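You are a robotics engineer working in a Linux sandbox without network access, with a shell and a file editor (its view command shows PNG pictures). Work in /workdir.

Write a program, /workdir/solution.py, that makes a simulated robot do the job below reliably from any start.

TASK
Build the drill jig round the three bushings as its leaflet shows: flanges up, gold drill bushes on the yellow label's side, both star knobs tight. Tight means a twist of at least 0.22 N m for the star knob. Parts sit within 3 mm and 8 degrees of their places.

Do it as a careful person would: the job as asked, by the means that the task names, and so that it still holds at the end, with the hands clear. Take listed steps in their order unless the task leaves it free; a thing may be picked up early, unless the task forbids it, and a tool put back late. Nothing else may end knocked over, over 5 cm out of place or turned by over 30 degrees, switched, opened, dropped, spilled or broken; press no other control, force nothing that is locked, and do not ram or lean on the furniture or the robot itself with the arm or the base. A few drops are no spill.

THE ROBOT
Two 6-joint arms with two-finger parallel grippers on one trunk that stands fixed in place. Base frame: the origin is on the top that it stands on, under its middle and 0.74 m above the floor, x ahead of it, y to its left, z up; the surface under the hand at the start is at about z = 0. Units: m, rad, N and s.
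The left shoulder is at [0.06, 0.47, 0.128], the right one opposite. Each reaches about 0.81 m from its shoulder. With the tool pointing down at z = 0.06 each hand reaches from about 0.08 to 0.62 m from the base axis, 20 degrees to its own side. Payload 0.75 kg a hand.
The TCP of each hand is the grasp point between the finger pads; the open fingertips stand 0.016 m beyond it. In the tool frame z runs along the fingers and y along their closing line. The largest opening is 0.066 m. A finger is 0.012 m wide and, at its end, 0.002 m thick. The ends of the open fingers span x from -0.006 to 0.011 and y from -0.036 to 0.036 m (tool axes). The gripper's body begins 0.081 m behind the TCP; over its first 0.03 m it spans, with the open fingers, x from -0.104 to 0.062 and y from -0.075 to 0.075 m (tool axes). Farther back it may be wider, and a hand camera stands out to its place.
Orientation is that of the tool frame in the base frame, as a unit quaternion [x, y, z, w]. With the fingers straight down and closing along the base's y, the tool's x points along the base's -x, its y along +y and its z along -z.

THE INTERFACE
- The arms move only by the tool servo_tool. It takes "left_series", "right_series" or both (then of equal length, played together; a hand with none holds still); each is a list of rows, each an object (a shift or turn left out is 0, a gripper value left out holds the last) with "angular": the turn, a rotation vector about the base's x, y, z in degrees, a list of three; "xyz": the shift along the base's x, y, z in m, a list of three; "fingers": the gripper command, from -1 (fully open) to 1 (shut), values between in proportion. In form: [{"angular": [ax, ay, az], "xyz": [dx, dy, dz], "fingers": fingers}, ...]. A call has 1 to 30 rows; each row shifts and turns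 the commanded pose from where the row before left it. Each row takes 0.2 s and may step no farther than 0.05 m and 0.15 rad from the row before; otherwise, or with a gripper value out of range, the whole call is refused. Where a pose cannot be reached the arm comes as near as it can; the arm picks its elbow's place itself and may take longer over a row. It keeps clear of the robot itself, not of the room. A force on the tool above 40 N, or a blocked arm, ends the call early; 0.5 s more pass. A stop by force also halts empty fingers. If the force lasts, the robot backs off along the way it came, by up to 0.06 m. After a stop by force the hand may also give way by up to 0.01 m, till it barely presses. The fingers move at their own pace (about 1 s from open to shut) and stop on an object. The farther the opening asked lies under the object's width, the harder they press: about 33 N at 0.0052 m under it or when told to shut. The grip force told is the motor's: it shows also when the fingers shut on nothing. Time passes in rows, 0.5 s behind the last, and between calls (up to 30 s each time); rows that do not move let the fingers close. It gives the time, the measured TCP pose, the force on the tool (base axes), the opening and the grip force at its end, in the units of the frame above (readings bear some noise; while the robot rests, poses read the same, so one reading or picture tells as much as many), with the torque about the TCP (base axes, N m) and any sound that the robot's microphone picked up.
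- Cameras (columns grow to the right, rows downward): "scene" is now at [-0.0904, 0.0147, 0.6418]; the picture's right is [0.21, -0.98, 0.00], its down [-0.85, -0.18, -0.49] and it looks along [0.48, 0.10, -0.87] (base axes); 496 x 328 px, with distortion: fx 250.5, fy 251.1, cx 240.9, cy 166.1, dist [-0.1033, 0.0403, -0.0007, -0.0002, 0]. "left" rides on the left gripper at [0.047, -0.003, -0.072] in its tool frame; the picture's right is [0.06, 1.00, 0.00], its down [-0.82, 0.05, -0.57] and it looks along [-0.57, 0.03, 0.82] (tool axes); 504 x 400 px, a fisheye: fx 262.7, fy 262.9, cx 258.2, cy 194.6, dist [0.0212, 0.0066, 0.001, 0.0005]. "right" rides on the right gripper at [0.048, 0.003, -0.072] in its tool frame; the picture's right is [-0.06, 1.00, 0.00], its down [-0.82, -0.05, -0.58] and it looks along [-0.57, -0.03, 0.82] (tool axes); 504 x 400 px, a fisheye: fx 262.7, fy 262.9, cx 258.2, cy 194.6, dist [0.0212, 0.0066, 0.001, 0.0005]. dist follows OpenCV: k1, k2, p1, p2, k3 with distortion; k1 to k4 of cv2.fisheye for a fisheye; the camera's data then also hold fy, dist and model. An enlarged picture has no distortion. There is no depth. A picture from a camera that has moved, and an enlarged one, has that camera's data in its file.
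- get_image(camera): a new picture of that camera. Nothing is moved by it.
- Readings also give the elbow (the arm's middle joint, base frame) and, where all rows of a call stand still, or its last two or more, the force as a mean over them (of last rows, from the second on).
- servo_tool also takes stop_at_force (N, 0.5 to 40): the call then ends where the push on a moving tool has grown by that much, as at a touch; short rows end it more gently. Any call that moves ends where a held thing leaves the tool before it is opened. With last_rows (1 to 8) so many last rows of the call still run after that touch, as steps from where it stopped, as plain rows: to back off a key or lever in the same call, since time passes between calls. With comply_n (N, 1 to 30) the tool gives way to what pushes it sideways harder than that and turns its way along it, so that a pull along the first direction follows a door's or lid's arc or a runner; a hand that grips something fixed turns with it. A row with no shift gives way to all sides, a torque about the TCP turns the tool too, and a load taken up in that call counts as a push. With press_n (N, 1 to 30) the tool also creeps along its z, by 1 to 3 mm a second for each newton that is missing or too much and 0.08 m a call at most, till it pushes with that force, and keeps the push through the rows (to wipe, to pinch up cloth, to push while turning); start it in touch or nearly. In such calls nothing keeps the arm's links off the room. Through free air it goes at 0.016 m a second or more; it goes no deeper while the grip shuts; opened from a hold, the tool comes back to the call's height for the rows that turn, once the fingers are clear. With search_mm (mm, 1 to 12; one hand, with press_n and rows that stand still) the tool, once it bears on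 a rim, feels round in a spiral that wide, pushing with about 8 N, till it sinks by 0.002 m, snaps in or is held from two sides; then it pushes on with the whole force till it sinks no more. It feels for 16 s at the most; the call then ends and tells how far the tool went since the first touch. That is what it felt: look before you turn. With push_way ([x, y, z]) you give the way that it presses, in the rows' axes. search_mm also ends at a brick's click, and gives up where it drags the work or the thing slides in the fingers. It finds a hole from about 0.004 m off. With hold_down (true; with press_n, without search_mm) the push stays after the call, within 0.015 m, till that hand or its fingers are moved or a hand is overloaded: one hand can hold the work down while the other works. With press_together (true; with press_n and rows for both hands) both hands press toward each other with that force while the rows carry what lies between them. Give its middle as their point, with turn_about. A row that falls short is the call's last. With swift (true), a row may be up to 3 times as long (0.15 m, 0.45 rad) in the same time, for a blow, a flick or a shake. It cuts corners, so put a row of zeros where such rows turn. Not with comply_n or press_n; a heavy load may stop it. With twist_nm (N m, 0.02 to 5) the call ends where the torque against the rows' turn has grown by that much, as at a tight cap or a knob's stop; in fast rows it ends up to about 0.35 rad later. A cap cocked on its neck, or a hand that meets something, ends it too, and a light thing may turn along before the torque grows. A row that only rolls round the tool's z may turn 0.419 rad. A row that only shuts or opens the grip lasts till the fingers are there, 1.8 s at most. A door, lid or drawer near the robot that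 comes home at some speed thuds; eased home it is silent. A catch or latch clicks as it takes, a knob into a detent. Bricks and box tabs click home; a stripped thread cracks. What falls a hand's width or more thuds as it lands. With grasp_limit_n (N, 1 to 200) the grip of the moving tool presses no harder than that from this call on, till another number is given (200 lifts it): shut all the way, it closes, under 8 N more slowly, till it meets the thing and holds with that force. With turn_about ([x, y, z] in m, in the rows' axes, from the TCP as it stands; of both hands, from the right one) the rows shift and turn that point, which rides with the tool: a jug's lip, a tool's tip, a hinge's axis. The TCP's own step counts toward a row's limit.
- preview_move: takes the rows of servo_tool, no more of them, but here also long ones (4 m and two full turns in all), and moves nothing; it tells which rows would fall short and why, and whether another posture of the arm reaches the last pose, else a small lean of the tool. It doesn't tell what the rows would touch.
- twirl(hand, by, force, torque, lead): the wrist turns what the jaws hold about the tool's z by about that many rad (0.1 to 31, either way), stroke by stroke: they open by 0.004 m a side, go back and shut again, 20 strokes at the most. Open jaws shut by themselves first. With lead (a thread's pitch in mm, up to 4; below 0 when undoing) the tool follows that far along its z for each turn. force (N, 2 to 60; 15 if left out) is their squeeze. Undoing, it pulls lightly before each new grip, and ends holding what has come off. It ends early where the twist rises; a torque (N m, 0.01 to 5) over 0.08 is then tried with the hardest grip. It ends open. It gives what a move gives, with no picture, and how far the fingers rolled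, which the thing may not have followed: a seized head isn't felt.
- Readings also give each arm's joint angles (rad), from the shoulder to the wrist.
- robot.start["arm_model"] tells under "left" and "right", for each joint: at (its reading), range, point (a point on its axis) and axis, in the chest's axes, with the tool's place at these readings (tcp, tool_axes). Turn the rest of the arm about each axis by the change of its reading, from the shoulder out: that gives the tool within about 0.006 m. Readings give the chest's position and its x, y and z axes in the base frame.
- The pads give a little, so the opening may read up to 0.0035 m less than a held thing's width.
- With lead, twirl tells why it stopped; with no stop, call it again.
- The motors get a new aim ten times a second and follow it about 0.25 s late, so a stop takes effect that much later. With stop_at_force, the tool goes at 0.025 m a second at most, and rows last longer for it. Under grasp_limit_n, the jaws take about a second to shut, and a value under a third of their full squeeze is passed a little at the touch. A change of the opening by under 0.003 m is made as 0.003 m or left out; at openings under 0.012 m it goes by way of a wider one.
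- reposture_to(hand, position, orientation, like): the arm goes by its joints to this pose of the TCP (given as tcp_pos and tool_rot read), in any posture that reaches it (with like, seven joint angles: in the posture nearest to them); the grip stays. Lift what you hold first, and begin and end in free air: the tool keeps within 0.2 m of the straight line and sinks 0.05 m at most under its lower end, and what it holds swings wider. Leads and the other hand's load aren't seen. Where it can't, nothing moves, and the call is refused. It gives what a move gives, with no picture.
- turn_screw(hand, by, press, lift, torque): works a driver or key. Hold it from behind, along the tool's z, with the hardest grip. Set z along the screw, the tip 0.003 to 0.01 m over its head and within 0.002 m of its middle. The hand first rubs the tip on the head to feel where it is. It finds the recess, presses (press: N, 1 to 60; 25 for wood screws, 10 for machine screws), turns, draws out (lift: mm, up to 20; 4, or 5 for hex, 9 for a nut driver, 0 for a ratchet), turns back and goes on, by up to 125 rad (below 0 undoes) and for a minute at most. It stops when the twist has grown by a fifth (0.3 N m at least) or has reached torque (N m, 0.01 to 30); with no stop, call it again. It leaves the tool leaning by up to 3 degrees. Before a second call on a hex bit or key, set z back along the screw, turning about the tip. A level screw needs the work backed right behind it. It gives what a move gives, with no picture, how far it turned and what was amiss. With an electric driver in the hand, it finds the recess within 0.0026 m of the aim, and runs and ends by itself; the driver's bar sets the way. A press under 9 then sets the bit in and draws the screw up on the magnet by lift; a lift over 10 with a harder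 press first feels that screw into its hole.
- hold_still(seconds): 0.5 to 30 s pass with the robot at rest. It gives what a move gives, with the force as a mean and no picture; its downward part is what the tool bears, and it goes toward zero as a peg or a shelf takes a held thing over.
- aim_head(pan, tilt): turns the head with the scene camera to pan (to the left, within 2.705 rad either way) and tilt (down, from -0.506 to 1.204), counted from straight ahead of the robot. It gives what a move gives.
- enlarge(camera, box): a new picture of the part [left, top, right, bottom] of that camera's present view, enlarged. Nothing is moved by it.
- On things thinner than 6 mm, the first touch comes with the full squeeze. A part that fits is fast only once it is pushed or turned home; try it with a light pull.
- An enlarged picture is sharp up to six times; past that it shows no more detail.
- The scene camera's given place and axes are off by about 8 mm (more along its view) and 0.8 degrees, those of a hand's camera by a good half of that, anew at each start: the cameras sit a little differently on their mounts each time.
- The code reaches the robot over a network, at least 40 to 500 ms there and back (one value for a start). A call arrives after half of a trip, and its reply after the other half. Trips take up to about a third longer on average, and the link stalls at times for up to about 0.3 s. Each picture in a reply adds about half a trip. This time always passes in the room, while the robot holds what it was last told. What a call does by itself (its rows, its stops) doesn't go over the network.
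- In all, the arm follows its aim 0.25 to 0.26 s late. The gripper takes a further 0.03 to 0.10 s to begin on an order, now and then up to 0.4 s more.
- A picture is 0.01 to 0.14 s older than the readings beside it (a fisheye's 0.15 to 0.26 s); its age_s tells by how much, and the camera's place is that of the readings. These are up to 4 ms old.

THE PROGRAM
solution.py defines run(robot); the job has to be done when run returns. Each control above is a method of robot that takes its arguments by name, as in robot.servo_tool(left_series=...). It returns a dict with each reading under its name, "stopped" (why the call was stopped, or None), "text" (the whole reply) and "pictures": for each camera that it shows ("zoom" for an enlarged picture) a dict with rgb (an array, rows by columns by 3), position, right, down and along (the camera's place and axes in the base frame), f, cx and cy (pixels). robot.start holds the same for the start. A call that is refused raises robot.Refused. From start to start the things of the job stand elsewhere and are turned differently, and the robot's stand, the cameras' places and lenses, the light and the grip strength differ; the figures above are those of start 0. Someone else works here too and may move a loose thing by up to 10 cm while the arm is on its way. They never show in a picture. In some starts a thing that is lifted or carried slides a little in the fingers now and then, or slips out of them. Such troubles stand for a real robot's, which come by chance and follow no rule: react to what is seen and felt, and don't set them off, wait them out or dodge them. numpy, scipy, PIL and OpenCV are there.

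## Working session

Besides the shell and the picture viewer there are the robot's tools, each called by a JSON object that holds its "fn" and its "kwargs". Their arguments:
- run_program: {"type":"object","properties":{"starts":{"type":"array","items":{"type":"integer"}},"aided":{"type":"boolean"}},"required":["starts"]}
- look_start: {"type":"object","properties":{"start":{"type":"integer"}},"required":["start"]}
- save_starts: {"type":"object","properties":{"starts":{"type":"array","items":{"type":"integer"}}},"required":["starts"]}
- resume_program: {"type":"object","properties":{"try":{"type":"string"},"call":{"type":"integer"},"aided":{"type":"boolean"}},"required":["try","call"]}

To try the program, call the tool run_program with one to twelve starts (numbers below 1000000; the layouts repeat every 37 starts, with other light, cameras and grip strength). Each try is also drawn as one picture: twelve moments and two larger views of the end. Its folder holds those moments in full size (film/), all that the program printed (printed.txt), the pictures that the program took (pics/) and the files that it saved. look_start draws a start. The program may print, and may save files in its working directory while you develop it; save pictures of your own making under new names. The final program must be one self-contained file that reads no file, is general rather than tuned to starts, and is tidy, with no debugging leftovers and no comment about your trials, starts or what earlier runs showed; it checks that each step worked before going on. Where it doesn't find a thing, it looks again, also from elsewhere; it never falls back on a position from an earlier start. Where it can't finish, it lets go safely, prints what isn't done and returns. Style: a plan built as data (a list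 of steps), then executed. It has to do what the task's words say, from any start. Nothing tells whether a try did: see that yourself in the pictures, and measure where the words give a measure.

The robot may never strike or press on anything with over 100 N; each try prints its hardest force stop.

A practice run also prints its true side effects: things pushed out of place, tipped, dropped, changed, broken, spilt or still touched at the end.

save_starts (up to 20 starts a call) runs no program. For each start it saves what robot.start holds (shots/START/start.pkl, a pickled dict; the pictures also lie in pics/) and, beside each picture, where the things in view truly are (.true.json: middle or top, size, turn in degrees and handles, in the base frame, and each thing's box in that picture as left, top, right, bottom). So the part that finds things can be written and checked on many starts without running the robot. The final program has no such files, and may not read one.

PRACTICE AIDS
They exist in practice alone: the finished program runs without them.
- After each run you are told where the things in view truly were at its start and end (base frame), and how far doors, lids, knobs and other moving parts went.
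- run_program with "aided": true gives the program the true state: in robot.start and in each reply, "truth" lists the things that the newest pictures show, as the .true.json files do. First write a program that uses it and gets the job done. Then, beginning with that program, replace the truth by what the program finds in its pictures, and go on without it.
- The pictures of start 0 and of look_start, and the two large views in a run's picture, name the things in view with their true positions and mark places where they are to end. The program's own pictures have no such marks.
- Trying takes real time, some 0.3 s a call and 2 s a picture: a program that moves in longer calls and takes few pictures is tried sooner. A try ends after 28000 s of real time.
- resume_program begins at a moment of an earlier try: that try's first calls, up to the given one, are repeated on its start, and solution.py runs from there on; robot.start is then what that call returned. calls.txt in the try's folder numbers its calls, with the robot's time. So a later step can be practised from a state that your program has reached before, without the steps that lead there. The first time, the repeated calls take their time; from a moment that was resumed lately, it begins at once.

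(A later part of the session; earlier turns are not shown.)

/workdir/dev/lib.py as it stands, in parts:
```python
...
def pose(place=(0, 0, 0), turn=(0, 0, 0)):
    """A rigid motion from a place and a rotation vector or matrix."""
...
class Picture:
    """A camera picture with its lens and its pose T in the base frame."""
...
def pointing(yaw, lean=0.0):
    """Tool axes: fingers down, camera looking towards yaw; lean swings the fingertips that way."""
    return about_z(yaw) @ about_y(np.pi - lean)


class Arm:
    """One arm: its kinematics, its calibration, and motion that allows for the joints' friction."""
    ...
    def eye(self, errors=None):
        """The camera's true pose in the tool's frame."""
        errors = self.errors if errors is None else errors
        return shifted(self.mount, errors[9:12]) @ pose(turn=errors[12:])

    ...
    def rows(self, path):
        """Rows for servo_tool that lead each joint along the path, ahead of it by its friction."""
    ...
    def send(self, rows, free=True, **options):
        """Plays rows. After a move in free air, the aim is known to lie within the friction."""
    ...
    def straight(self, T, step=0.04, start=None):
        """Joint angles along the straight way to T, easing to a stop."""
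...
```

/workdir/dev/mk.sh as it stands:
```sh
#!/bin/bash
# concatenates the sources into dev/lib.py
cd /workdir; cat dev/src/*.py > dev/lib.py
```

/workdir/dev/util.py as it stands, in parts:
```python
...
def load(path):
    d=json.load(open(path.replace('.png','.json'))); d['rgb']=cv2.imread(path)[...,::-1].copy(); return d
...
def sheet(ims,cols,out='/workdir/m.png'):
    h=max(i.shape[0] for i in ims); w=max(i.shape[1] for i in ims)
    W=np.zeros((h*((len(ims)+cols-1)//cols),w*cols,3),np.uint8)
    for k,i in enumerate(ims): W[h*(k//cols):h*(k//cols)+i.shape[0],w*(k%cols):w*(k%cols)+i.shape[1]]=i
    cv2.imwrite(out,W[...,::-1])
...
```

View /workdir/m.png

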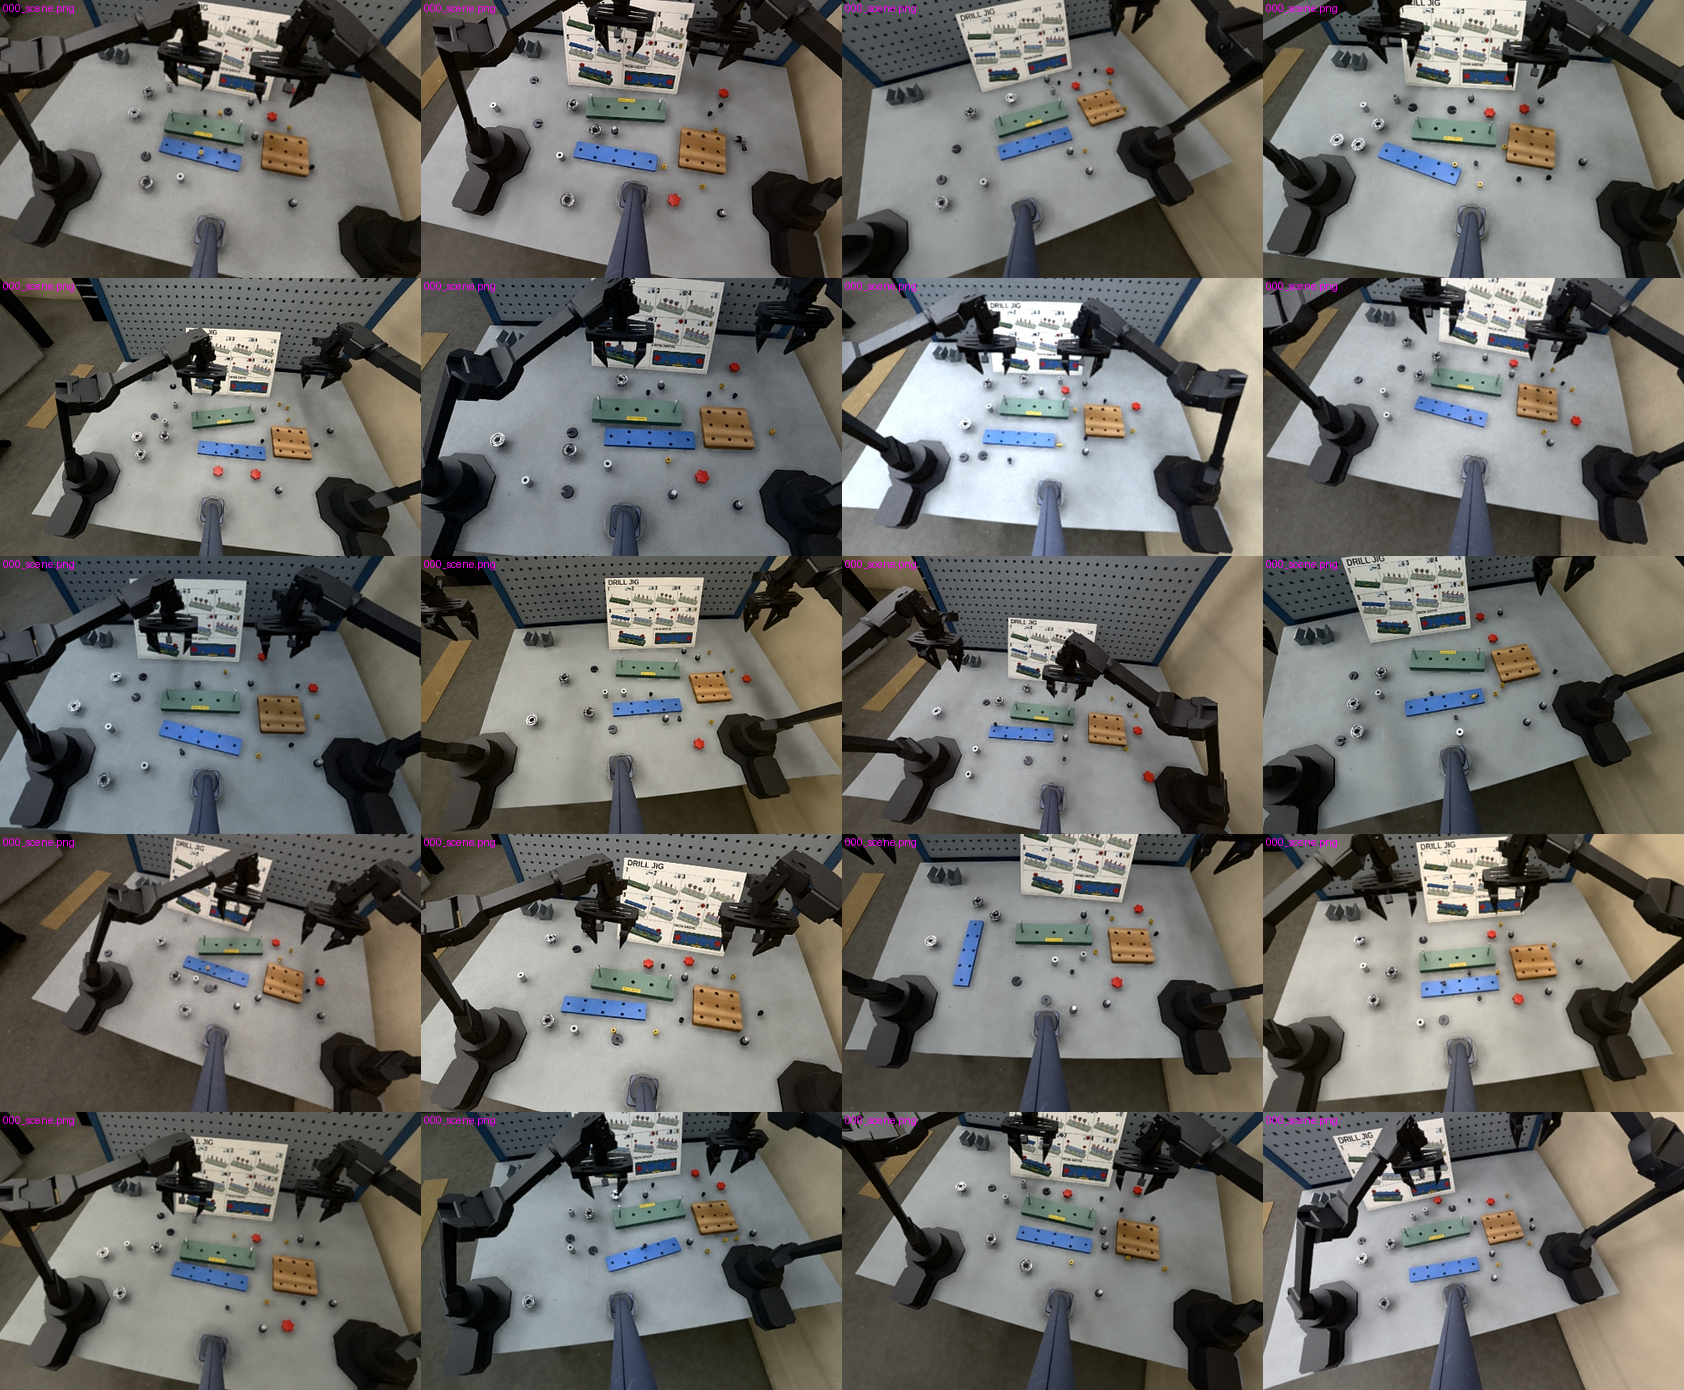

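```bash
cd /workdir; python3 - <<'E'
import pickle,numpy as np
np.set_printoptions(precision=3,suppress=True)
for s in range(20):
    st=pickle.load(open(f'shots/{s}/start.pkl','rb')); p=st['pictures']['scene']
    print(s,st['left_tcp_pos'],st['right_tcp_pos'],round(p['f']),np.array(p['position']),st['left_tool_rot'][0],st['right_tool_rot'][0],round(st['pictures']['left']['f']))
E
cat > dev/t1.py <<'E'


def overview(robot):
    robot.aim_head(pan=0, tilt=1.1)
    data = robot.get_image(camera="scene")["pictures"]["scene"]
    wide = Picture(data)
    grid = np.array([(x, y, 0) for x in np.linspace(-0.09, 0.66, 6) for y in np.linspace(-0.62, 0.62, 6)])
    pixels = np.clip(wide.pixels(grid), 0, wide.size)
    low, high = pixels.min(0), pixels.max(0)
    xs, ys = (np.linspace(a, b, n + 1) for a, b, n in zip(low, high, (4, 2)))
    tiles = []
    for left, right in zip(xs, xs[1:]):
        for top, bottom in zip(ys, ys[1:]):
            box = np.clip([left - 3, top - 3, right + 3, bottom + 3], 0, np.tile(wide.size, 2))
            tiles.append(robot.enlarge(camera="scene", box=[int(v) for v in box])["pictures"]["zoom"])
    return data, tiles


def run(robot):
    import pickle
    A={h:Arm(robot,h) for h in('left','right')}
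    for h,a in A.items():
        a.send(a.rows(a.straight(pose((0.33,-a.sign*0.47,0.26),pointing(0)))))
    pickle.dump(overview(robot),open('log.pkl','wb'))
E
bash dev/mk.sh; cat dev/lib.py dev/t1.py > solution.py
```

```text
0 [0.3324, 0.1232, 0.218] [0.2761, -0.0903, 0.2717] 250 [-0.09   0.015  0.642] 0.001 -0.001 263
1 [0.3406, 0.0977, 0.2498] [0.3274, -0.1352, 0.2598] 246 [-0.096  0.012  0.636] 0.001 0.0 263
2 [0.3971, 0.4691, 0.2846] [0.3679, -0.4551, 0.2892] 232 [-0.094 -0.024  0.641] -0.001 0.0 263
3 [0.3555, 0.2216, 0.2432] [0.3341, -0.1167, 0.2185] 260 [-0.09   0.007  0.641] 0.001 -0.002 263
4 [0.3459, 0.0777, 0.219] [0.4244, -0.3276, 0.22] 207 [-0.082  0.008  0.649] 0.001 0.0 263
5 [0.3528, 0.0346, 0.2158] [0.3738, -0.3394, 0.2691] 284 [-0.086  0.004  0.644] 0.001 -0.001 263
6 [0.3017, 0.1864, 0.2534] [0.3466, -0.0721, 0.2172] 219 [-0.087  0.005  0.644] 0.001 0.0 263
7 [0.3154, 0.1623, 0.2725] [0.322, -0.1465, 0.2186] 223 [-0.096  0.012  0.636] 0.001 0.0 263
8 [0.3361, 0.1114, 0.2176] [0.3043, -0.1818, 0.2465] 246 [-0.086  0.004  0.645] 0.0 -0.001 263
9 [0.3965, 0.4702, 0.2672] [0.3574, -0.4782, 0.2729] 217 [-0.087 -0.005  0.644] 0.001 0.001 263
10 [0.2764, 0.3644, 0.3136] [0.2895, -0.01, 0.2167] 203 [-0.079  0.011  0.653] 0.001 0.0 263
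11 [0.3955, 0.4709, 0.2042] [0.2728, -0.3177, 0.3424] 237 [-0.095 -0.016  0.638] 0.001 -0.001 263
12 [0.351, 0.0496, 0.2177] [0.3001, -0.1886, 0.2644] 215 [-0.095  0.022  0.64 ] 0.001 -0.001 263
13 [0.3231, 0.1447, 0.2187] [0.3074, -0.1765, 0.2767] 267 [-0.083  0.015  0.649] 0.001 0.0 263
14 [0.3974, 0.4702, 0.2822] [0.3737, -0.4208, 0.2873] 239 [-0.097  0.002  0.634] 0.0 0.0 263
15 [0.3314, 0.1271, 0.2659] [0.3126, -0.1667, 0.2693] 240 [-0.09  -0.006  0.641] 0.001 0.0 263
16 [0.3301, 0.1289, 0.2188] [0.3851, -0.2282, 0.2188] 241 [-0.084  0.012  0.648] 0.001 -0.001 263
17 [0.2898, 0.0064, 0.2183] [0.3093, -0.3363, 0.2475] 234 [-0.096 -0.008  0.636] 0.001 -0.001 263
18 [0.3768, 0.1814, 0.2186] [0.3276, -0.1333, 0.2182] 230 [-0.1    0.016  0.634] 0.001 0.0 263
19 [0.3536, 0.0287, 0.2172] [0.3075, -0.2842, 0.346] 205 [-0.098 -0.014  0.635] 0.001 -0.001 263
```

{"fn": "run_program", "kwargs": {"starts": [1,4,5,6,8,11,12,13,14,17]}}

```text
start 1: the program ran to its end; ended at 9 s after 12 calls; force stops 0; side effects: none; picture: runs/012_start1/film.png
truly, at the start (base frame, m): jig base middle [0.304, 0.077, 0.045], turned 97.0 degrees; locating spigot middle [0.001, -0.263, 0.022], turned 162.0 degrees; undrilled bushing middle [0.284, 0.268, 0.013], turned -77.0 degrees; gold drill bush middle [0.278, -0.244, 0.011], turned -15.0 degrees; black drill bush middle [0.233, -0.346, 0.007], turned 105.0 degrees; locating spigot middle [0.209, 0.098, 0.022], turned -94.0 degrees; undrilled bushing middle [0.198, 0.162, 0.013], turned 177.0 degrees; gold drill bush middle [0.114, -0.079, 0.011], turned -32.0 degrees; black drill bush middle [0.389, -0.265, 0.011], turned 156.0 degrees; locating spigot middle [0.26, -0.33, 0.012], turned 6.0 degrees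; undrilled bushing middle [-0.041, 0.188, 0.013], turned 135.0 degrees; gold drill bush middle [0.072, -0.204, 0.011], turned -147.0 degrees; black drill bush middle [0.343, -0.224, 0.011], turned -95.0 degrees; bush plate middle [0.125, 0.08, 0.006], turned -90.0 degrees; spacer pillar middle [0.087, 0.249, 0.018], turned 90.0 degrees; slotted washer middle [0.382, 0.463, 0.005], turned -35.0 degrees
truly, at the end (base frame, m): jig base middle [0.304, 0.077, 0.045], turned 97.0 degrees; locating spigot middle [0.001, -0.263, 0.022], turned 162.0 degrees; undrilled bushing middle [0.284, 0.268, 0.013], turned -77.0 degrees; gold drill bush middle [0.278, -0.244, 0.011], turned -15.0 degrees; black drill bush middle [0.233, -0.346, 0.007], turned 105.0 degrees; locating spigot middle [0.209, 0.098, 0.022], turned -94.0 degrees; undrilled bushing middle [0.198, 0.162, 0.013], turned 177.0 degrees; gold drill bush middle [0.114, -0.079, 0.011], turned -32.0 degrees; black drill bush middle [0.389, -0.265, 0.011], turned 156.0 degrees; locating spigot middle [0.26, -0.33, 0.012], turned 6.0 degrees; undrilled bushing middle [-0.041, 0.188, 0.013], turned 135.0 degrees; gold drill bush middle [0.072, -0.204, 0.011], turned -147.0 degrees; black drill bush middle [0.343, -0.224, 0.011], turned -95.0 degrees; bush plate middle [0.125, 0.08, 0.006], turned -90.0 degrees; spacer pillar middle [0.087, 0.249, 0.018], turned 90.0 degrees; slotted washer middle [0.382, 0.463, 0.005], turned -35.0 degrees

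start 4: the program ran to its end; ended at 9 s after 12 calls; force stops 0; side effects: none; picture: runs/012_start4/film.png
truly, at the start (base frame, m): jig base middle [0.392, -0.011, 0.045], turned -76.0 degrees; locating spigot middle [0.453, -0.198, 0.022], turned 57.0 degrees; undrilled bushing middle [0.263, 0.224, 0.013], turned -107.0 degrees; gold drill bush middle [0.496, -0.279, 0.011], turned 77.0 degrees; black drill bush middle [0.293, -0.408, 0.011], turned 170.0 degrees; locating spigot middle [0.093, -0.226, 0.022], turned -14.0 degrees; undrilled bushing middle [0.17, 0.298, 0.013], turned 170.0 degrees; gold drill bush middle [0.41, -0.308, 0.011], turned -93.0 degrees; black drill bush middle [0.288, -0.181, 0.011], turned 1.0 degrees; locating spigot middle [0.365, -0.484, 0.022], turned -14.0 degrees; undrilled bushing middle [0.247, 0.339, 0.013], turned 164.0 degrees; gold drill bush middle [0.478, -0.314, 0.011], turned 150.0 degrees; black drill bush middle [0.226, -0.075, 0.023], turned -8.0 degrees; bush plate middle [0.236, -0.057, 0.006], turned -90.0 degrees; spacer pillar middle [0.33, 0.237, 0.018], turned -21.0 degrees; slotted washer middle [0.369, 0.304, 0.005], turned -45.0 degrees
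truly, at the end (base frame, m): jig base middle [0.392, -0.011, 0.045], turned -76.0 degrees; locating spigot middle [0.453, -0.198, 0.022], turned 57.0 degrees; undrilled bushing middle [0.263, 0.224, 0.013], turned -107.0 degrees; black drill bush middle [0.293, -0.408, 0.011], turned 170.0 degrees; locating spigot middle [0.093, -0.226, 0.022], turned -14.0 degrees; undrilled bushing middle [0.17, 0.298, 0.013], turned 170.0 degrees; gold drill bush middle [0.41, -0.308, 0.011], turned -93.0 degrees; black drill bush middle [0.288, -0.181, 0.011], turned 1.0 degrees; locating spigot middle [0.365, -0.484, 0.022], turned -14.0 degrees; undrilled bushing middle [0.247, 0.339, 0.013], turned 164.0 degrees; gold drill bush middle [0.478, -0.314, 0.011], turned 150.0 degrees; black drill bush middle [0.226, -0.075, 0.023], turned -8.0 degrees; bush plate middle [0.236, -0.057, 0.006], turned -90.0 degrees; spacer pillar middle [0.33, 0.237, 0.018], turned -21.0 degrees; slotted washer middle [0.369, 0.304, 0.005], turned -45.0 degrees; spacer pillar middle [0.436, 0.215, 0.018], turned -14.0 degrees

start 5: the program ran to its end; ended at 9 s after 12 calls; force stops 0; side effects: none; picture: runs/012_start5/film.png
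truly, at the start (base frame, m): jig base middle [0.335, -0.02, 0.045], turned -90.0 degrees; locating spigot middle [0.078, -0.12, 0.022], turned 74.0 degrees; undrilled bushing middle [0.457, 0.036, 0.013], turned 101.0 degrees; gold drill bush middle [0.285, -0.448, 0.011], turned 26.0 degrees; black drill bush middle [0.421, -0.353, 0.011], turned -19.0 degrees; locating spigot middle [0.441, -0.1, 0.022], turned -43.0 degrees; undrilled bushing middle [0.206, 0.387, 0.013], turned -57.0 degrees; gold drill bush middle [0.46, -0.314, 0.011], turned 105.0 degrees; black drill bush middle [0.422, -0.263, 0.011], turned 42.0 degrees; locating spigot middle [0.056, -0.291, 0.022], turned 53.0 degrees; undrilled bushing middle [0.186, 0.166, 0.013], turned -12.0 degrees; gold drill bush middle [0.175, -0.113, 0.011], turned -161.0 degrees; black drill bush middle [0.415, -0.056, 0.011], turned -176.0 degrees; bush plate middle [0.245, -0.061, 0.006], turned -90.0 degrees; spacer pillar middle [0.088, 0.267, 0.018], turned 151.0 degrees; slotted washer middle [0.074, 0.158, 0.005], turned 175.0 degrees
truly, at the end (base frame, m): jig base middle [0.335, -0.02, 0.045], turned -90.0 degrees; locating spigot middle [0.078, -0.12, 0.022], turned 74.0 degrees; undrilled bushing middle [0.457, 0.036, 0.013], turned 101.0 degrees; gold drill bush middle [0.285, -0.448, 0.011], turned 26.0 degrees; black drill bush middle [0.421, -0.353, 0.011], turned -19.0 degrees; locating spigot middle [0.441, -0.1, 0.022], turned -43.0 degrees; undrilled bushing middle [0.206, 0.387, 0.013], turned -57.0 degrees; gold drill bush middle [0.46, -0.314, 0.011], turned 105.0 degrees; black drill bush middle [0.422, -0.263, 0.011], turned 42.0 degrees; locating spigot middle [0.056, -0.291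, 0.022], turned 53.0 degrees; undrilled bushing middle [0.186, 0.166, 0.013], turned -12.0 degrees; gold drill bush middle [0.175, -0.113, 0.011], turned -161.0 degrees; black drill bush middle [0.415, -0.056, 0.011], turned -176.0 degrees; bush plate middle [0.245, -0.061, 0.006], turned -90.0 degrees; spacer pillar middle [0.088, 0.267, 0.018], turned 151.0 degrees; slotted washer middle [0.074, 0.158, 0.005], turned 175.0 degrees

start 6: the program ran to its end; ended at 14 s after 12 calls; force stops 0; side effects: none; picture: runs/012_start6/film.png
truly, at the start (base frame, m): jig base middle [0.335, 0.08, 0.045], turned -90.0 degrees; locating spigot middle [0.155, -0.12, 0.022], turned 7.0 degrees; undrilled bushing middle [0.485, 0.143, 0.013], turned 162.0 degrees; gold drill bush middle [0.254, -0.312, 0.011], turned 10.0 degrees; black drill bush middle [0.107, 0.147, 0.007], turned -70.0 degrees; locating spigot middle [0.416, 0.059, 0.022], turned 6.0 degrees; undrilled bushing middle [0.452, 0.302, 0.013], turned 34.0 degrees; gold drill bush middle [0.335, -0.086, 0.011], turned -79.0 degrees; black drill bush middle [0.211, -0.124, 0.011], turned 36.0 degrees; locating spigot middle [0.479, -0.132, 0.022], turned 177.0 degrees; undrilled bushing middle [0.236, 0.341, 0.013], turned 11.0 degrees; gold drill bush middle [0.181, -0.027, 0.007], turned 0.0 degrees; black drill bush middle [0.393, -0.215, 0.011], turned 81.0 degrees; bush plate middle [0.197, 0.127, 0.006], turned -90.0 degrees; spacer pillar middle [0.49, -0.022, 0.018], turned -105.0 degrees; slotted washer middle [0.12, 0.249, 0.005], turned -6.0 degrees
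truly, at the end (base frame, m): jig base middle [0.335, 0.08, 0.045], turned -90.0 degrees; locating spigot middle [0.155, -0.12, 0.022], turned 7.0 degrees; undrilled bushing middle [0.485, 0.143, 0.013], turned 162.0 degrees; gold drill bush middle [0.254, -0.312, 0.011], turned 10.0 degrees; black drill bush middle [0.107, 0.147, 0.007], turned -70.0 degrees; locating spigot middle [0.416, 0.059, 0.022], turned 6.0 degrees; undrilled bushing middle [0.452, 0.302, 0.013], turned 34.0 degrees; gold drill bush middle [0.335, -0.086, 0.011], turned -79.0 degrees; black drill bush middle [0.211, -0.124, 0.011], turned 36.0 degrees; locating spigot middle [0.479, -0.132, 0.022], turned 177.0 degrees; undrilled bushing middle [0.236, 0.341, 0.013], turned 11.0 degrees; gold drill bush middle [0.181, -0.027, 0.007], turned 0.0 degrees; black drill bush middle [0.393, -0.215, 0.011], turned 81.0 degrees; bush plate middle [0.197, 0.127, 0.006], turned -90.0 degrees; spacer pillar middle [0.49, -0.022, 0.018], turned -105.0 degrees; slotted washer middle [0.12, 0.249, 0.005], turned -6.0 degrees

start 8: the program ran to its end; ended at 8 s after 12 calls; force stops 0; side effects: none; picture: runs/012_start8/film.png
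truly, at the start (base frame, m): jig base middle [0.285, 0.03, 0.045], turned -90.0 degrees; locating spigot middle [0.073, -0.341, 0.022], turned 88.0 degrees; undrilled bushing middle [0.241, 0.483, 0.013], turned 167.0 degrees; gold drill bush middle [0.094, -0.159, 0.011], turned -58.0 degrees; black drill bush middle [0.101, 0.081, 0.007], turned 120.0 degrees; locating spigot middle [0.357, 0.045, 0.022], turned 100.0 degrees; undrilled bushing middle [0.376, 0.363, 0.013], turned 33.0 degrees; gold drill bush middle [0.237, -0.381, 0.011], turned -70.0 degrees; black drill bush middle [0.367, -0.335, 0.011], turned 160.0 degrees; locating spigot middle [0.368, -0.154, 0.022], turned 157.0 degrees; undrilled bushing middle [-0.001, 0.301, 0.013], turned -13.0 degrees; gold drill bush middle [0.421, -0.059, 0.011], turned -32.0 degrees; black drill bush middle [0.132, -0.269, 0.011], turned 36.0 degrees; bush plate middle [0.152, 0.026, 0.006], turned -103.0 degrees; spacer pillar middle [0.046, 0.184, 0.018], turned 60.0 degrees; slotted washer middle [0.392, 0.264, 0.005], turned -7.0 degrees
truly, at the end (base frame, m): jig base middle [0.285, 0.03, 0.045], turned -90.0 degrees; locating spigot middle [0.073, -0.341, 0.022], turned 88.0 degrees; undrilled bushing middle [0.241, 0.483, 0.013], turned 167.0 degrees; gold drill bush middle [0.094, -0.159, 0.011], turned -58.0 degrees; black drill bush middle [0.101, 0.081, 0.007], turned 120.0 degrees; locating spigot middle [0.357, 0.045, 0.022], turned 100.0 degrees; undrilled bushing middle [0.376, 0.363, 0.013], turned 33.0 degrees; gold drill bush middle [0.237, -0.381, 0.011], turned -70.0 degrees; black drill bush middle [0.367, -0.335, 0.011], turned 160.0 degrees; locating spigot middle [0.368, -0.154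, 0.022], turned 157.0 degrees; undrilled bushing middle [-0.001, 0.301, 0.013], turned -13.0 degrees; gold drill bush middle [0.421, -0.059, 0.011], turned -32.0 degrees; black drill bush middle [0.132, -0.269, 0.011], turned 36.0 degrees; bush plate middle [0.152, 0.026, 0.006], turned -103.0 degrees; spacer pillar middle [0.046, 0.184, 0.018], turned 60.0 degrees; slotted washer middle [0.392, 0.264, 0.005], turned -7.0 degrees

start 11: the program ran to its end; ended at 8 s after 12 calls; force stops 0; side effects: none; picture: runs/012_start11/film.png
truly, at the start (base frame, m): jig base middle [0.366, -0.055, 0.045], turned 74.0 degrees; locating spigot middle [0.101, -0.326, 0.022], turned -3.0 degrees; undrilled bushing middle [0.371, 0.191, 0.013], turned -157.0 degrees; gold drill bush middle [0.212, -0.22, 0.011], turned 65.0 degrees; black drill bush middle [0.137, -0.034, 0.011], turned 33.0 degrees; locating spigot middle [0.556, -0.331, 0.022], turned -132.0 degrees; undrilled bushing middle [0.166, 0.283, 0.013], turned 34.0 degrees; gold drill bush middle [0.187, -0.186, 0.011], turned -30.0 degrees; black drill bush middle [0.243, 0.027, 0.011], turned 37.0 degrees; locating spigot middle [0.061, -0.252, 0.022], turned 178.0 degrees; undrilled bushing middle [0.269, 0.294, 0.013], turned 113.0 degrees; gold drill bush middle [0.194, -0.112, 0.019], turned 16.0 degrees; black drill bush middle [0.219, -0.432, 0.011], turned 9.0 degrees; bush plate middle [0.204, -0.01, 0.006], turned -94.0 degrees; spacer pillar middle [0.283, 0.202, 0.018], turned 167.0 degrees; slotted washer middle [0.155, 0.35, 0.005], turned -16.0 degrees
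truly, at the end (base frame, m): jig base middle [0.366, -0.055, 0.045], turned 74.0 degrees; locating spigot middle [0.101, -0.326, 0.022], turned -3.0 degrees; undrilled bushing middle [0.371, 0.191, 0.013], turned -157.0 degrees; gold drill bush middle [0.212, -0.22, 0.011], turned 65.0 degrees; black drill bush middle [0.137, -0.034, 0.011], turned 33.0 degrees; locating spigot middle [0.556, -0.331, 0.022], turned -132.0 degrees; undrilled bushing middle [0.166, 0.283, 0.013], turned 34.0 degrees; gold drill bush middle [0.187, -0.186, 0.011], turned -30.0 degrees; black drill bush middle [0.243, 0.027, 0.011], turned 37.0 degrees; locating spigot middle [0.061, -0.252, 0.022], turned 178.0 degrees; undrilled bushing middle [0.269, 0.294, 0.013], turned 113.0 degrees; gold drill bush middle [0.194, -0.112, 0.019], turned 16.0 degrees; black drill bush middle [0.219, -0.432, 0.011], turned 9.0 degrees; bush plate middle [0.204, -0.01, 0.006], turned -94.0 degrees; spacer pillar middle [0.283, 0.202, 0.018], turned 167.0 degrees; slotted washer middle [0.155, 0.35, 0.005], turned -16.0 degrees

start 12: the program ran to its end; ended at 12 s after 12 calls; force stops 0; side effects: none; picture: runs/012_start12/film.png
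truly, at the start (base frame, m): jig base middle [0.394, 0.047, 0.045], turned -71.0 degrees; locating spigot middle [0.192, -0.111, 0.022], turned 95.0 degrees; undrilled bushing middle [0.065, 0.131, 0.013], turned 101.0 degrees; gold drill bush middle [0.462, -0.214, 0.011], turned -13.0 degrees; black drill bush middle [0.188, 0.053, 0.011], turned -128.0 degrees; locating spigot middle [0.198, -0.352, 0.022], turned -22.0 degrees; undrilled bushing middle [0.178, 0.215, 0.013], turned -157.0 degrees; gold drill bush middle [0.25, 0.105, 0.023], turned 35.0 degrees; black drill bush middle [0.395, -0.333, 0.011], turned -29.0 degrees; locating spigot middle [0.136, -0.042, 0.022], turned -88.0 degrees; undrilled bushing middle [0.315, 0.34, 0.013], turned -103.0 degrees; gold drill bush middle [0.401, -0.173, 0.007], turned -90.0 degrees; black drill bush middle [0.289, -0.3, 0.011], turned -10.0 degrees; bush plate middle [0.26, 0.074, 0.006], turned -91.0 degrees; spacer pillar middle [0.48, 0.292, 0.018], turned -125.0 degrees; slotted washer middle [0.177, 0.078, 0.005], turned 106.0 degrees
truly, at the end (base frame, m): jig base middle [0.394, 0.047, 0.045], turned -71.0 degrees; locating spigot middle [0.192, -0.111, 0.022], turned 95.0 degrees; undrilled bushing middle [0.065, 0.131, 0.013], turned 101.0 degrees; gold drill bush middle [0.462, -0.214, 0.011], turned -13.0 degrees; black drill bush middle [0.188, 0.053, 0.011], turned -128.0 degrees; locating spigot middle [0.198, -0.352, 0.022], turned -22.0 degrees; undrilled bushing middle [0.178, 0.215, 0.013], turned -157.0 degrees; gold drill bush middle [0.25, 0.105, 0.023], turned 35.0 degrees; black drill bush middle [0.395, -0.333, 0.011], turned -29.0 degrees; locating spigot middle [0.136,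 -0.042, 0.022], turned -88.0 degrees; undrilled bushing middle [0.315, 0.34, 0.013], turned -103.0 degrees; gold drill bush middle [0.401, -0.173, 0.007], turned -90.0 degrees; black drill bush middle [0.289, -0.3, 0.011], turned -10.0 degrees; bush plate middle [0.26, 0.074, 0.006], turned -91.0 degrees; spacer pillar middle [0.48, 0.292, 0.018], turned -125.0 degrees; slotted washer middle [0.177, 0.078, 0.005], turned 106.0 degrees

start 13: the program ran to its end; ended at 7 s after 12 calls; force stops 0; side effects: none; picture: runs/012_start13/film.png
truly, at the start (base frame, m): jig base middle [0.335, 0.08, 0.045], turned -90.0 degrees; locating spigot middle [0.44, -0.199, 0.022], turned -12.0 degrees; undrilled bushing middle [0.482, 0.434, 0.013], turned -156.0 degrees; gold drill bush middle [0.157, 0.108, 0.011], turned -91.0 degrees; black drill bush middle [0.43, -0.013, 0.011], turned 179.0 degrees; locating spigot middle [0.191, -0.277, 0.022], turned 15.0 degrees; undrilled bushing middle [0.147, 0.311, 0.013], turned 72.0 degrees; gold drill bush middle [0.429, -0.265, 0.011], turned 81.0 degrees; black drill bush middle [0.299, -0.343, 0.011], turned -10.0 degrees; locating spigot middle [0.389, -0.092, 0.022], turned 36.0 degrees; undrilled bushing middle [0.547, 0.299, 0.013], turned -155.0 degrees; gold drill bush middle [0.176, -0.015, 0.011], turned -90.0 degrees; black drill bush middle [0.23, -0.089, 0.011], turned -149.0 degrees; bush plate middle [0.23, 0.157, 0.006], turned -85.0 degrees; spacer pillar middle [0.283, 0.463, 0.018], turned -35.0 degrees; slotted washer middle [0.137, 0.093, 0.005], turned -45.0 degrees
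truly, at the end (base frame, m): jig base middle [0.335, 0.08, 0.045], turned -90.0 degrees; locating spigot middle [0.44, -0.199, 0.022], turned -12.0 degrees; undrilled bushing middle [0.482, 0.434, 0.013], turned -156.0 degrees; gold drill bush middle [0.157, 0.108, 0.011], turned -91.0 degrees; black drill bush middle [0.43, -0.013, 0.011], turned 179.0 degrees; locating spigot middle [0.191, -0.277, 0.022], turned 15.0 degrees; undrilled bushing middle [0.147, 0.311, 0.013], turned 72.0 degrees; gold drill bush middle [0.429, -0.265, 0.011], turned 81.0 degrees; black drill bush middle [0.299, -0.343, 0.011], turned -10.0 degrees; locating spigot middle [0.389, -0.092, 0.022], turned 36.0 degrees; undrilled bushing middle [0.547, 0.299, 0.013], turned -155.0 degrees; gold drill bush middle [0.176, -0.015, 0.011], turned -90.0 degrees; black drill bush middle [0.23, -0.089, 0.011], turned -149.0 degrees; bush plate middle [0.23, 0.157, 0.006], turned -85.0 degrees; spacer pillar middle [0.283, 0.463, 0.018], turned -35.0 degrees; slotted washer middle [0.137, 0.093, 0.005], turned -45.0 degrees

start 14: the program ran to its end; ended at 5 s after 12 calls; force stops 0; side effects: none; picture: runs/012_start14/film.png
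truly, at the start (base frame, m): jig base middle [0.335, -0.02, 0.045], turned -90.0 degrees; locating spigot middle [0.052, -0.081, 0.022], turned 24.0 degrees; undrilled bushing middle [0.293, 0.431, 0.013], turned -134.0 degrees; gold drill bush middle [0.414, -0.246, 0.011], turned -111.0 degrees; black drill bush middle [0.183, -0.082, 0.011], turned -93.0 degrees; locating spigot middle [0.072, -0.187, 0.022], turned 12.0 degrees; undrilled bushing middle [0.412, 0.204, 0.013], turned 169.0 degrees; gold drill bush middle [0.408, -0.402, 0.011], turned 23.0 degrees; black drill bush middle [0.35, -0.41, 0.011], turned -10.0 degrees; locating spigot middle [0.423, -0.135, 0.022], turned -179.0 degrees; undrilled bushing middle [0.484, 0.285, 0.013], turned -169.0 degrees; gold drill bush middle [0.262, -0.168, 0.011], turned -99.0 degrees; black drill bush middle [0.448, -0.23, 0.011], turned -38.0 degrees; bush plate middle [0.262, 0.286, 0.006], turned 177.0 degrees; spacer pillar middle [0.217, -0.024, 0.018], turned -54.0 degrees; slotted washer middle [0.086, 0.003, 0.005], turned -99.0 degrees
truly, at the end (base frame, m): jig base middle [0.335, -0.02, 0.045], turned -90.0 degrees; locating spigot middle [0.052, -0.081, 0.022], turned 24.0 degrees; undrilled bushing middle [0.293, 0.431, 0.013], turned -134.0 degrees; gold drill bush middle [0.414, -0.246, 0.011], turned -111.0 degrees; black drill bush middle [0.183, -0.082, 0.011], turned -93.0 degrees; locating spigot middle [0.072, -0.187, 0.022], turned 12.0 degrees; undrilled bushing middle [0.412, 0.204, 0.013], turned 169.0 degrees; gold drill bush middle [0.408, -0.402, 0.011], turned 23.0 degrees; black drill bush middle [0.35, -0.41, 0.011], turned -10.0 degrees; locating spigot middle [0.423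, -0.135, 0.022], turned -179.0 degrees; undrilled bushing middle [0.484, 0.285, 0.013], turned -169.0 degrees; gold drill bush middle [0.262, -0.168, 0.011], turned -99.0 degrees; black drill bush middle [0.448, -0.23, 0.011], turned -38.0 degrees; bush plate middle [0.262, 0.286, 0.006], turned 177.0 degrees; spacer pillar middle [0.217, -0.024, 0.018], turned -54.0 degrees; slotted washer middle [0.086, 0.003, 0.005], turned -99.0 degrees

start 17: the program ran to its end; ended at 7 s after 12 calls; force stops 0; side effects: none; picture: runs/012_start17/film.png
truly, at the start (base frame, m): jig base middle [0.342, -0.148, 0.045], turned 94.0 degrees; locating spigot middle [0.197, -0.271, 0.022], turned 9.0 degrees; undrilled bushing middle [0.368, 0.082, 0.013], turned 54.0 degrees; gold drill bush middle [0.188, -0.454, 0.011], turned -114.0 degrees; black drill bush middle [0.486, -0.192, 0.011], turned 56.0 degrees; locating spigot middle [0.199, -0.523, 0.022], turned -144.0 degrees; undrilled bushing middle [0.446, -0.029, 0.013], turned 124.0 degrees; gold drill bush middle [0.154, -0.327, 0.011], turned -139.0 degrees; black drill bush middle [0.199, -0.105, 0.023], turned 133.0 degrees; locating spigot middle [0.43, -0.15, 0.022], turned -13.0 degrees; undrilled bushing middle [0.054, 0.295, 0.013], turned -146.0 degrees; gold drill bush middle [0.189, -0.408, 0.011], turned 42.0 degrees; black drill bush middle [0.41, -0.393, 0.011], turned -149.0 degrees; bush plate middle [0.177, -0.099, 0.006], turned -80.0 degrees; spacer pillar middle [0.385, 0.152, 0.018], turned 163.0 degrees; slotted washer middle [0.217, 0.079, 0.005], turned -59.0 degrees
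truly, at the end (base frame, m): jig base middle [0.342, -0.148, 0.045], turned 94.0 degrees; locating spigot middle [0.197, -0.271, 0.022], turned 9.0 degrees; undrilled bushing middle [0.368, 0.082, 0.013], turned 54.0 degrees; gold drill bush middle [0.188, -0.454, 0.011], turned -114.0 degrees; locating spigot middle [0.199, -0.523, 0.022], turned -144.0 degrees; undrilled bushing middle [0.446, -0.029, 0.013], turned 124.0 degrees; gold drill bush middle [0.154, -0.327, 0.011], turned -139.0 degrees; black drill bush middle [0.199, -0.105, 0.023], turned 133.0 degrees; locating spigot middle [0.43, -0.15, 0.022], turned -13.0 degrees; undrilled bushing middle [0.054, 0.295, 0.013], turned -146.0 degrees; gold drill bush middle [0.189, -0.408, 0.011], turned 42.0 degrees; black drill bush middle [0.41, -0.393, 0.011], turned -149.0 degrees; bush plate middle [0.177, -0.099, 0.006], turned -80.0 degrees; spacer pillar middle [0.385, 0.152, 0.018], turned 163.0 degrees; slotted washer middle [0.217, 0.079, 0.005], turned -59.0 degrees; spacer pillar middle [0.224, 0.154, 0.018], turned -147.0 degrees
```

```bash
cd /workdir/dev; cat > mos.py <<'E'
from util import *
def stitch(data,tiles,focal=900.):
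    boxes=[(np.array([[0,0],t['rgb'].shape[1::-1]])-[t['cx'],t['cy']])*focal/t['f'] for t in tiles]
    low,high=np.min(boxes,(0,1)),np.max(boxes,(0,1))
    rgb=np.zeros((*(high-low).astype(int)[::-1],3),np.uint8)
    for t,b in zip(tiles,boxes):
        s=focal/t['f']
        cv2.warpAffine(t['rgb'],np.c_[s*np.eye(2),b[0]-low],rgb.shape[1::-1],rgb,cv2.INTER_LINEAR,cv2.BORDER_TRANSPARENT)
    return dict(tiles[0],rgb=rgb,f=focal,cx=-low[0],cy=-low[1])
def mosaic(s): return stitch(*pickle.load(open('/workdir/runs/012_start%d/log.pkl'%s,'rb')))
if __name__=='__main__':
    d,t=pickle.load(open('/workdir/runs/012_start17/log.pkl','rb'))
    print([(x['rgb'].shape,round(x['f'])) for x in t],{k:v for k,v in t[0].items() if k!='rgb'})
    sheet([mosaic(17)['rgb']],1)
E
python3 mos.py
```

```text
[((324, 496, 3), 634), ((324, 496, 3), 637), ((324, 496, 3), 651), ((324, 496, 3), 650), ((324, 496, 3), 651), ((324, 496, 3), 649), ((324, 496, 3), 634), ((324, 496, 3), 636)] {'position': array([-0.0922, -0.    ,  0.6387]), 'right': array([ 0.0003, -1.    ,  0.    ]), 'down': array([-0.8917, -0.0002, -0.4526]), 'along': array([ 0.4526,  0.0001, -0.8917]), 'f': 634.0, 'cx': 745.0, 'cy': 289.1, 'age_s': 0.022}
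```

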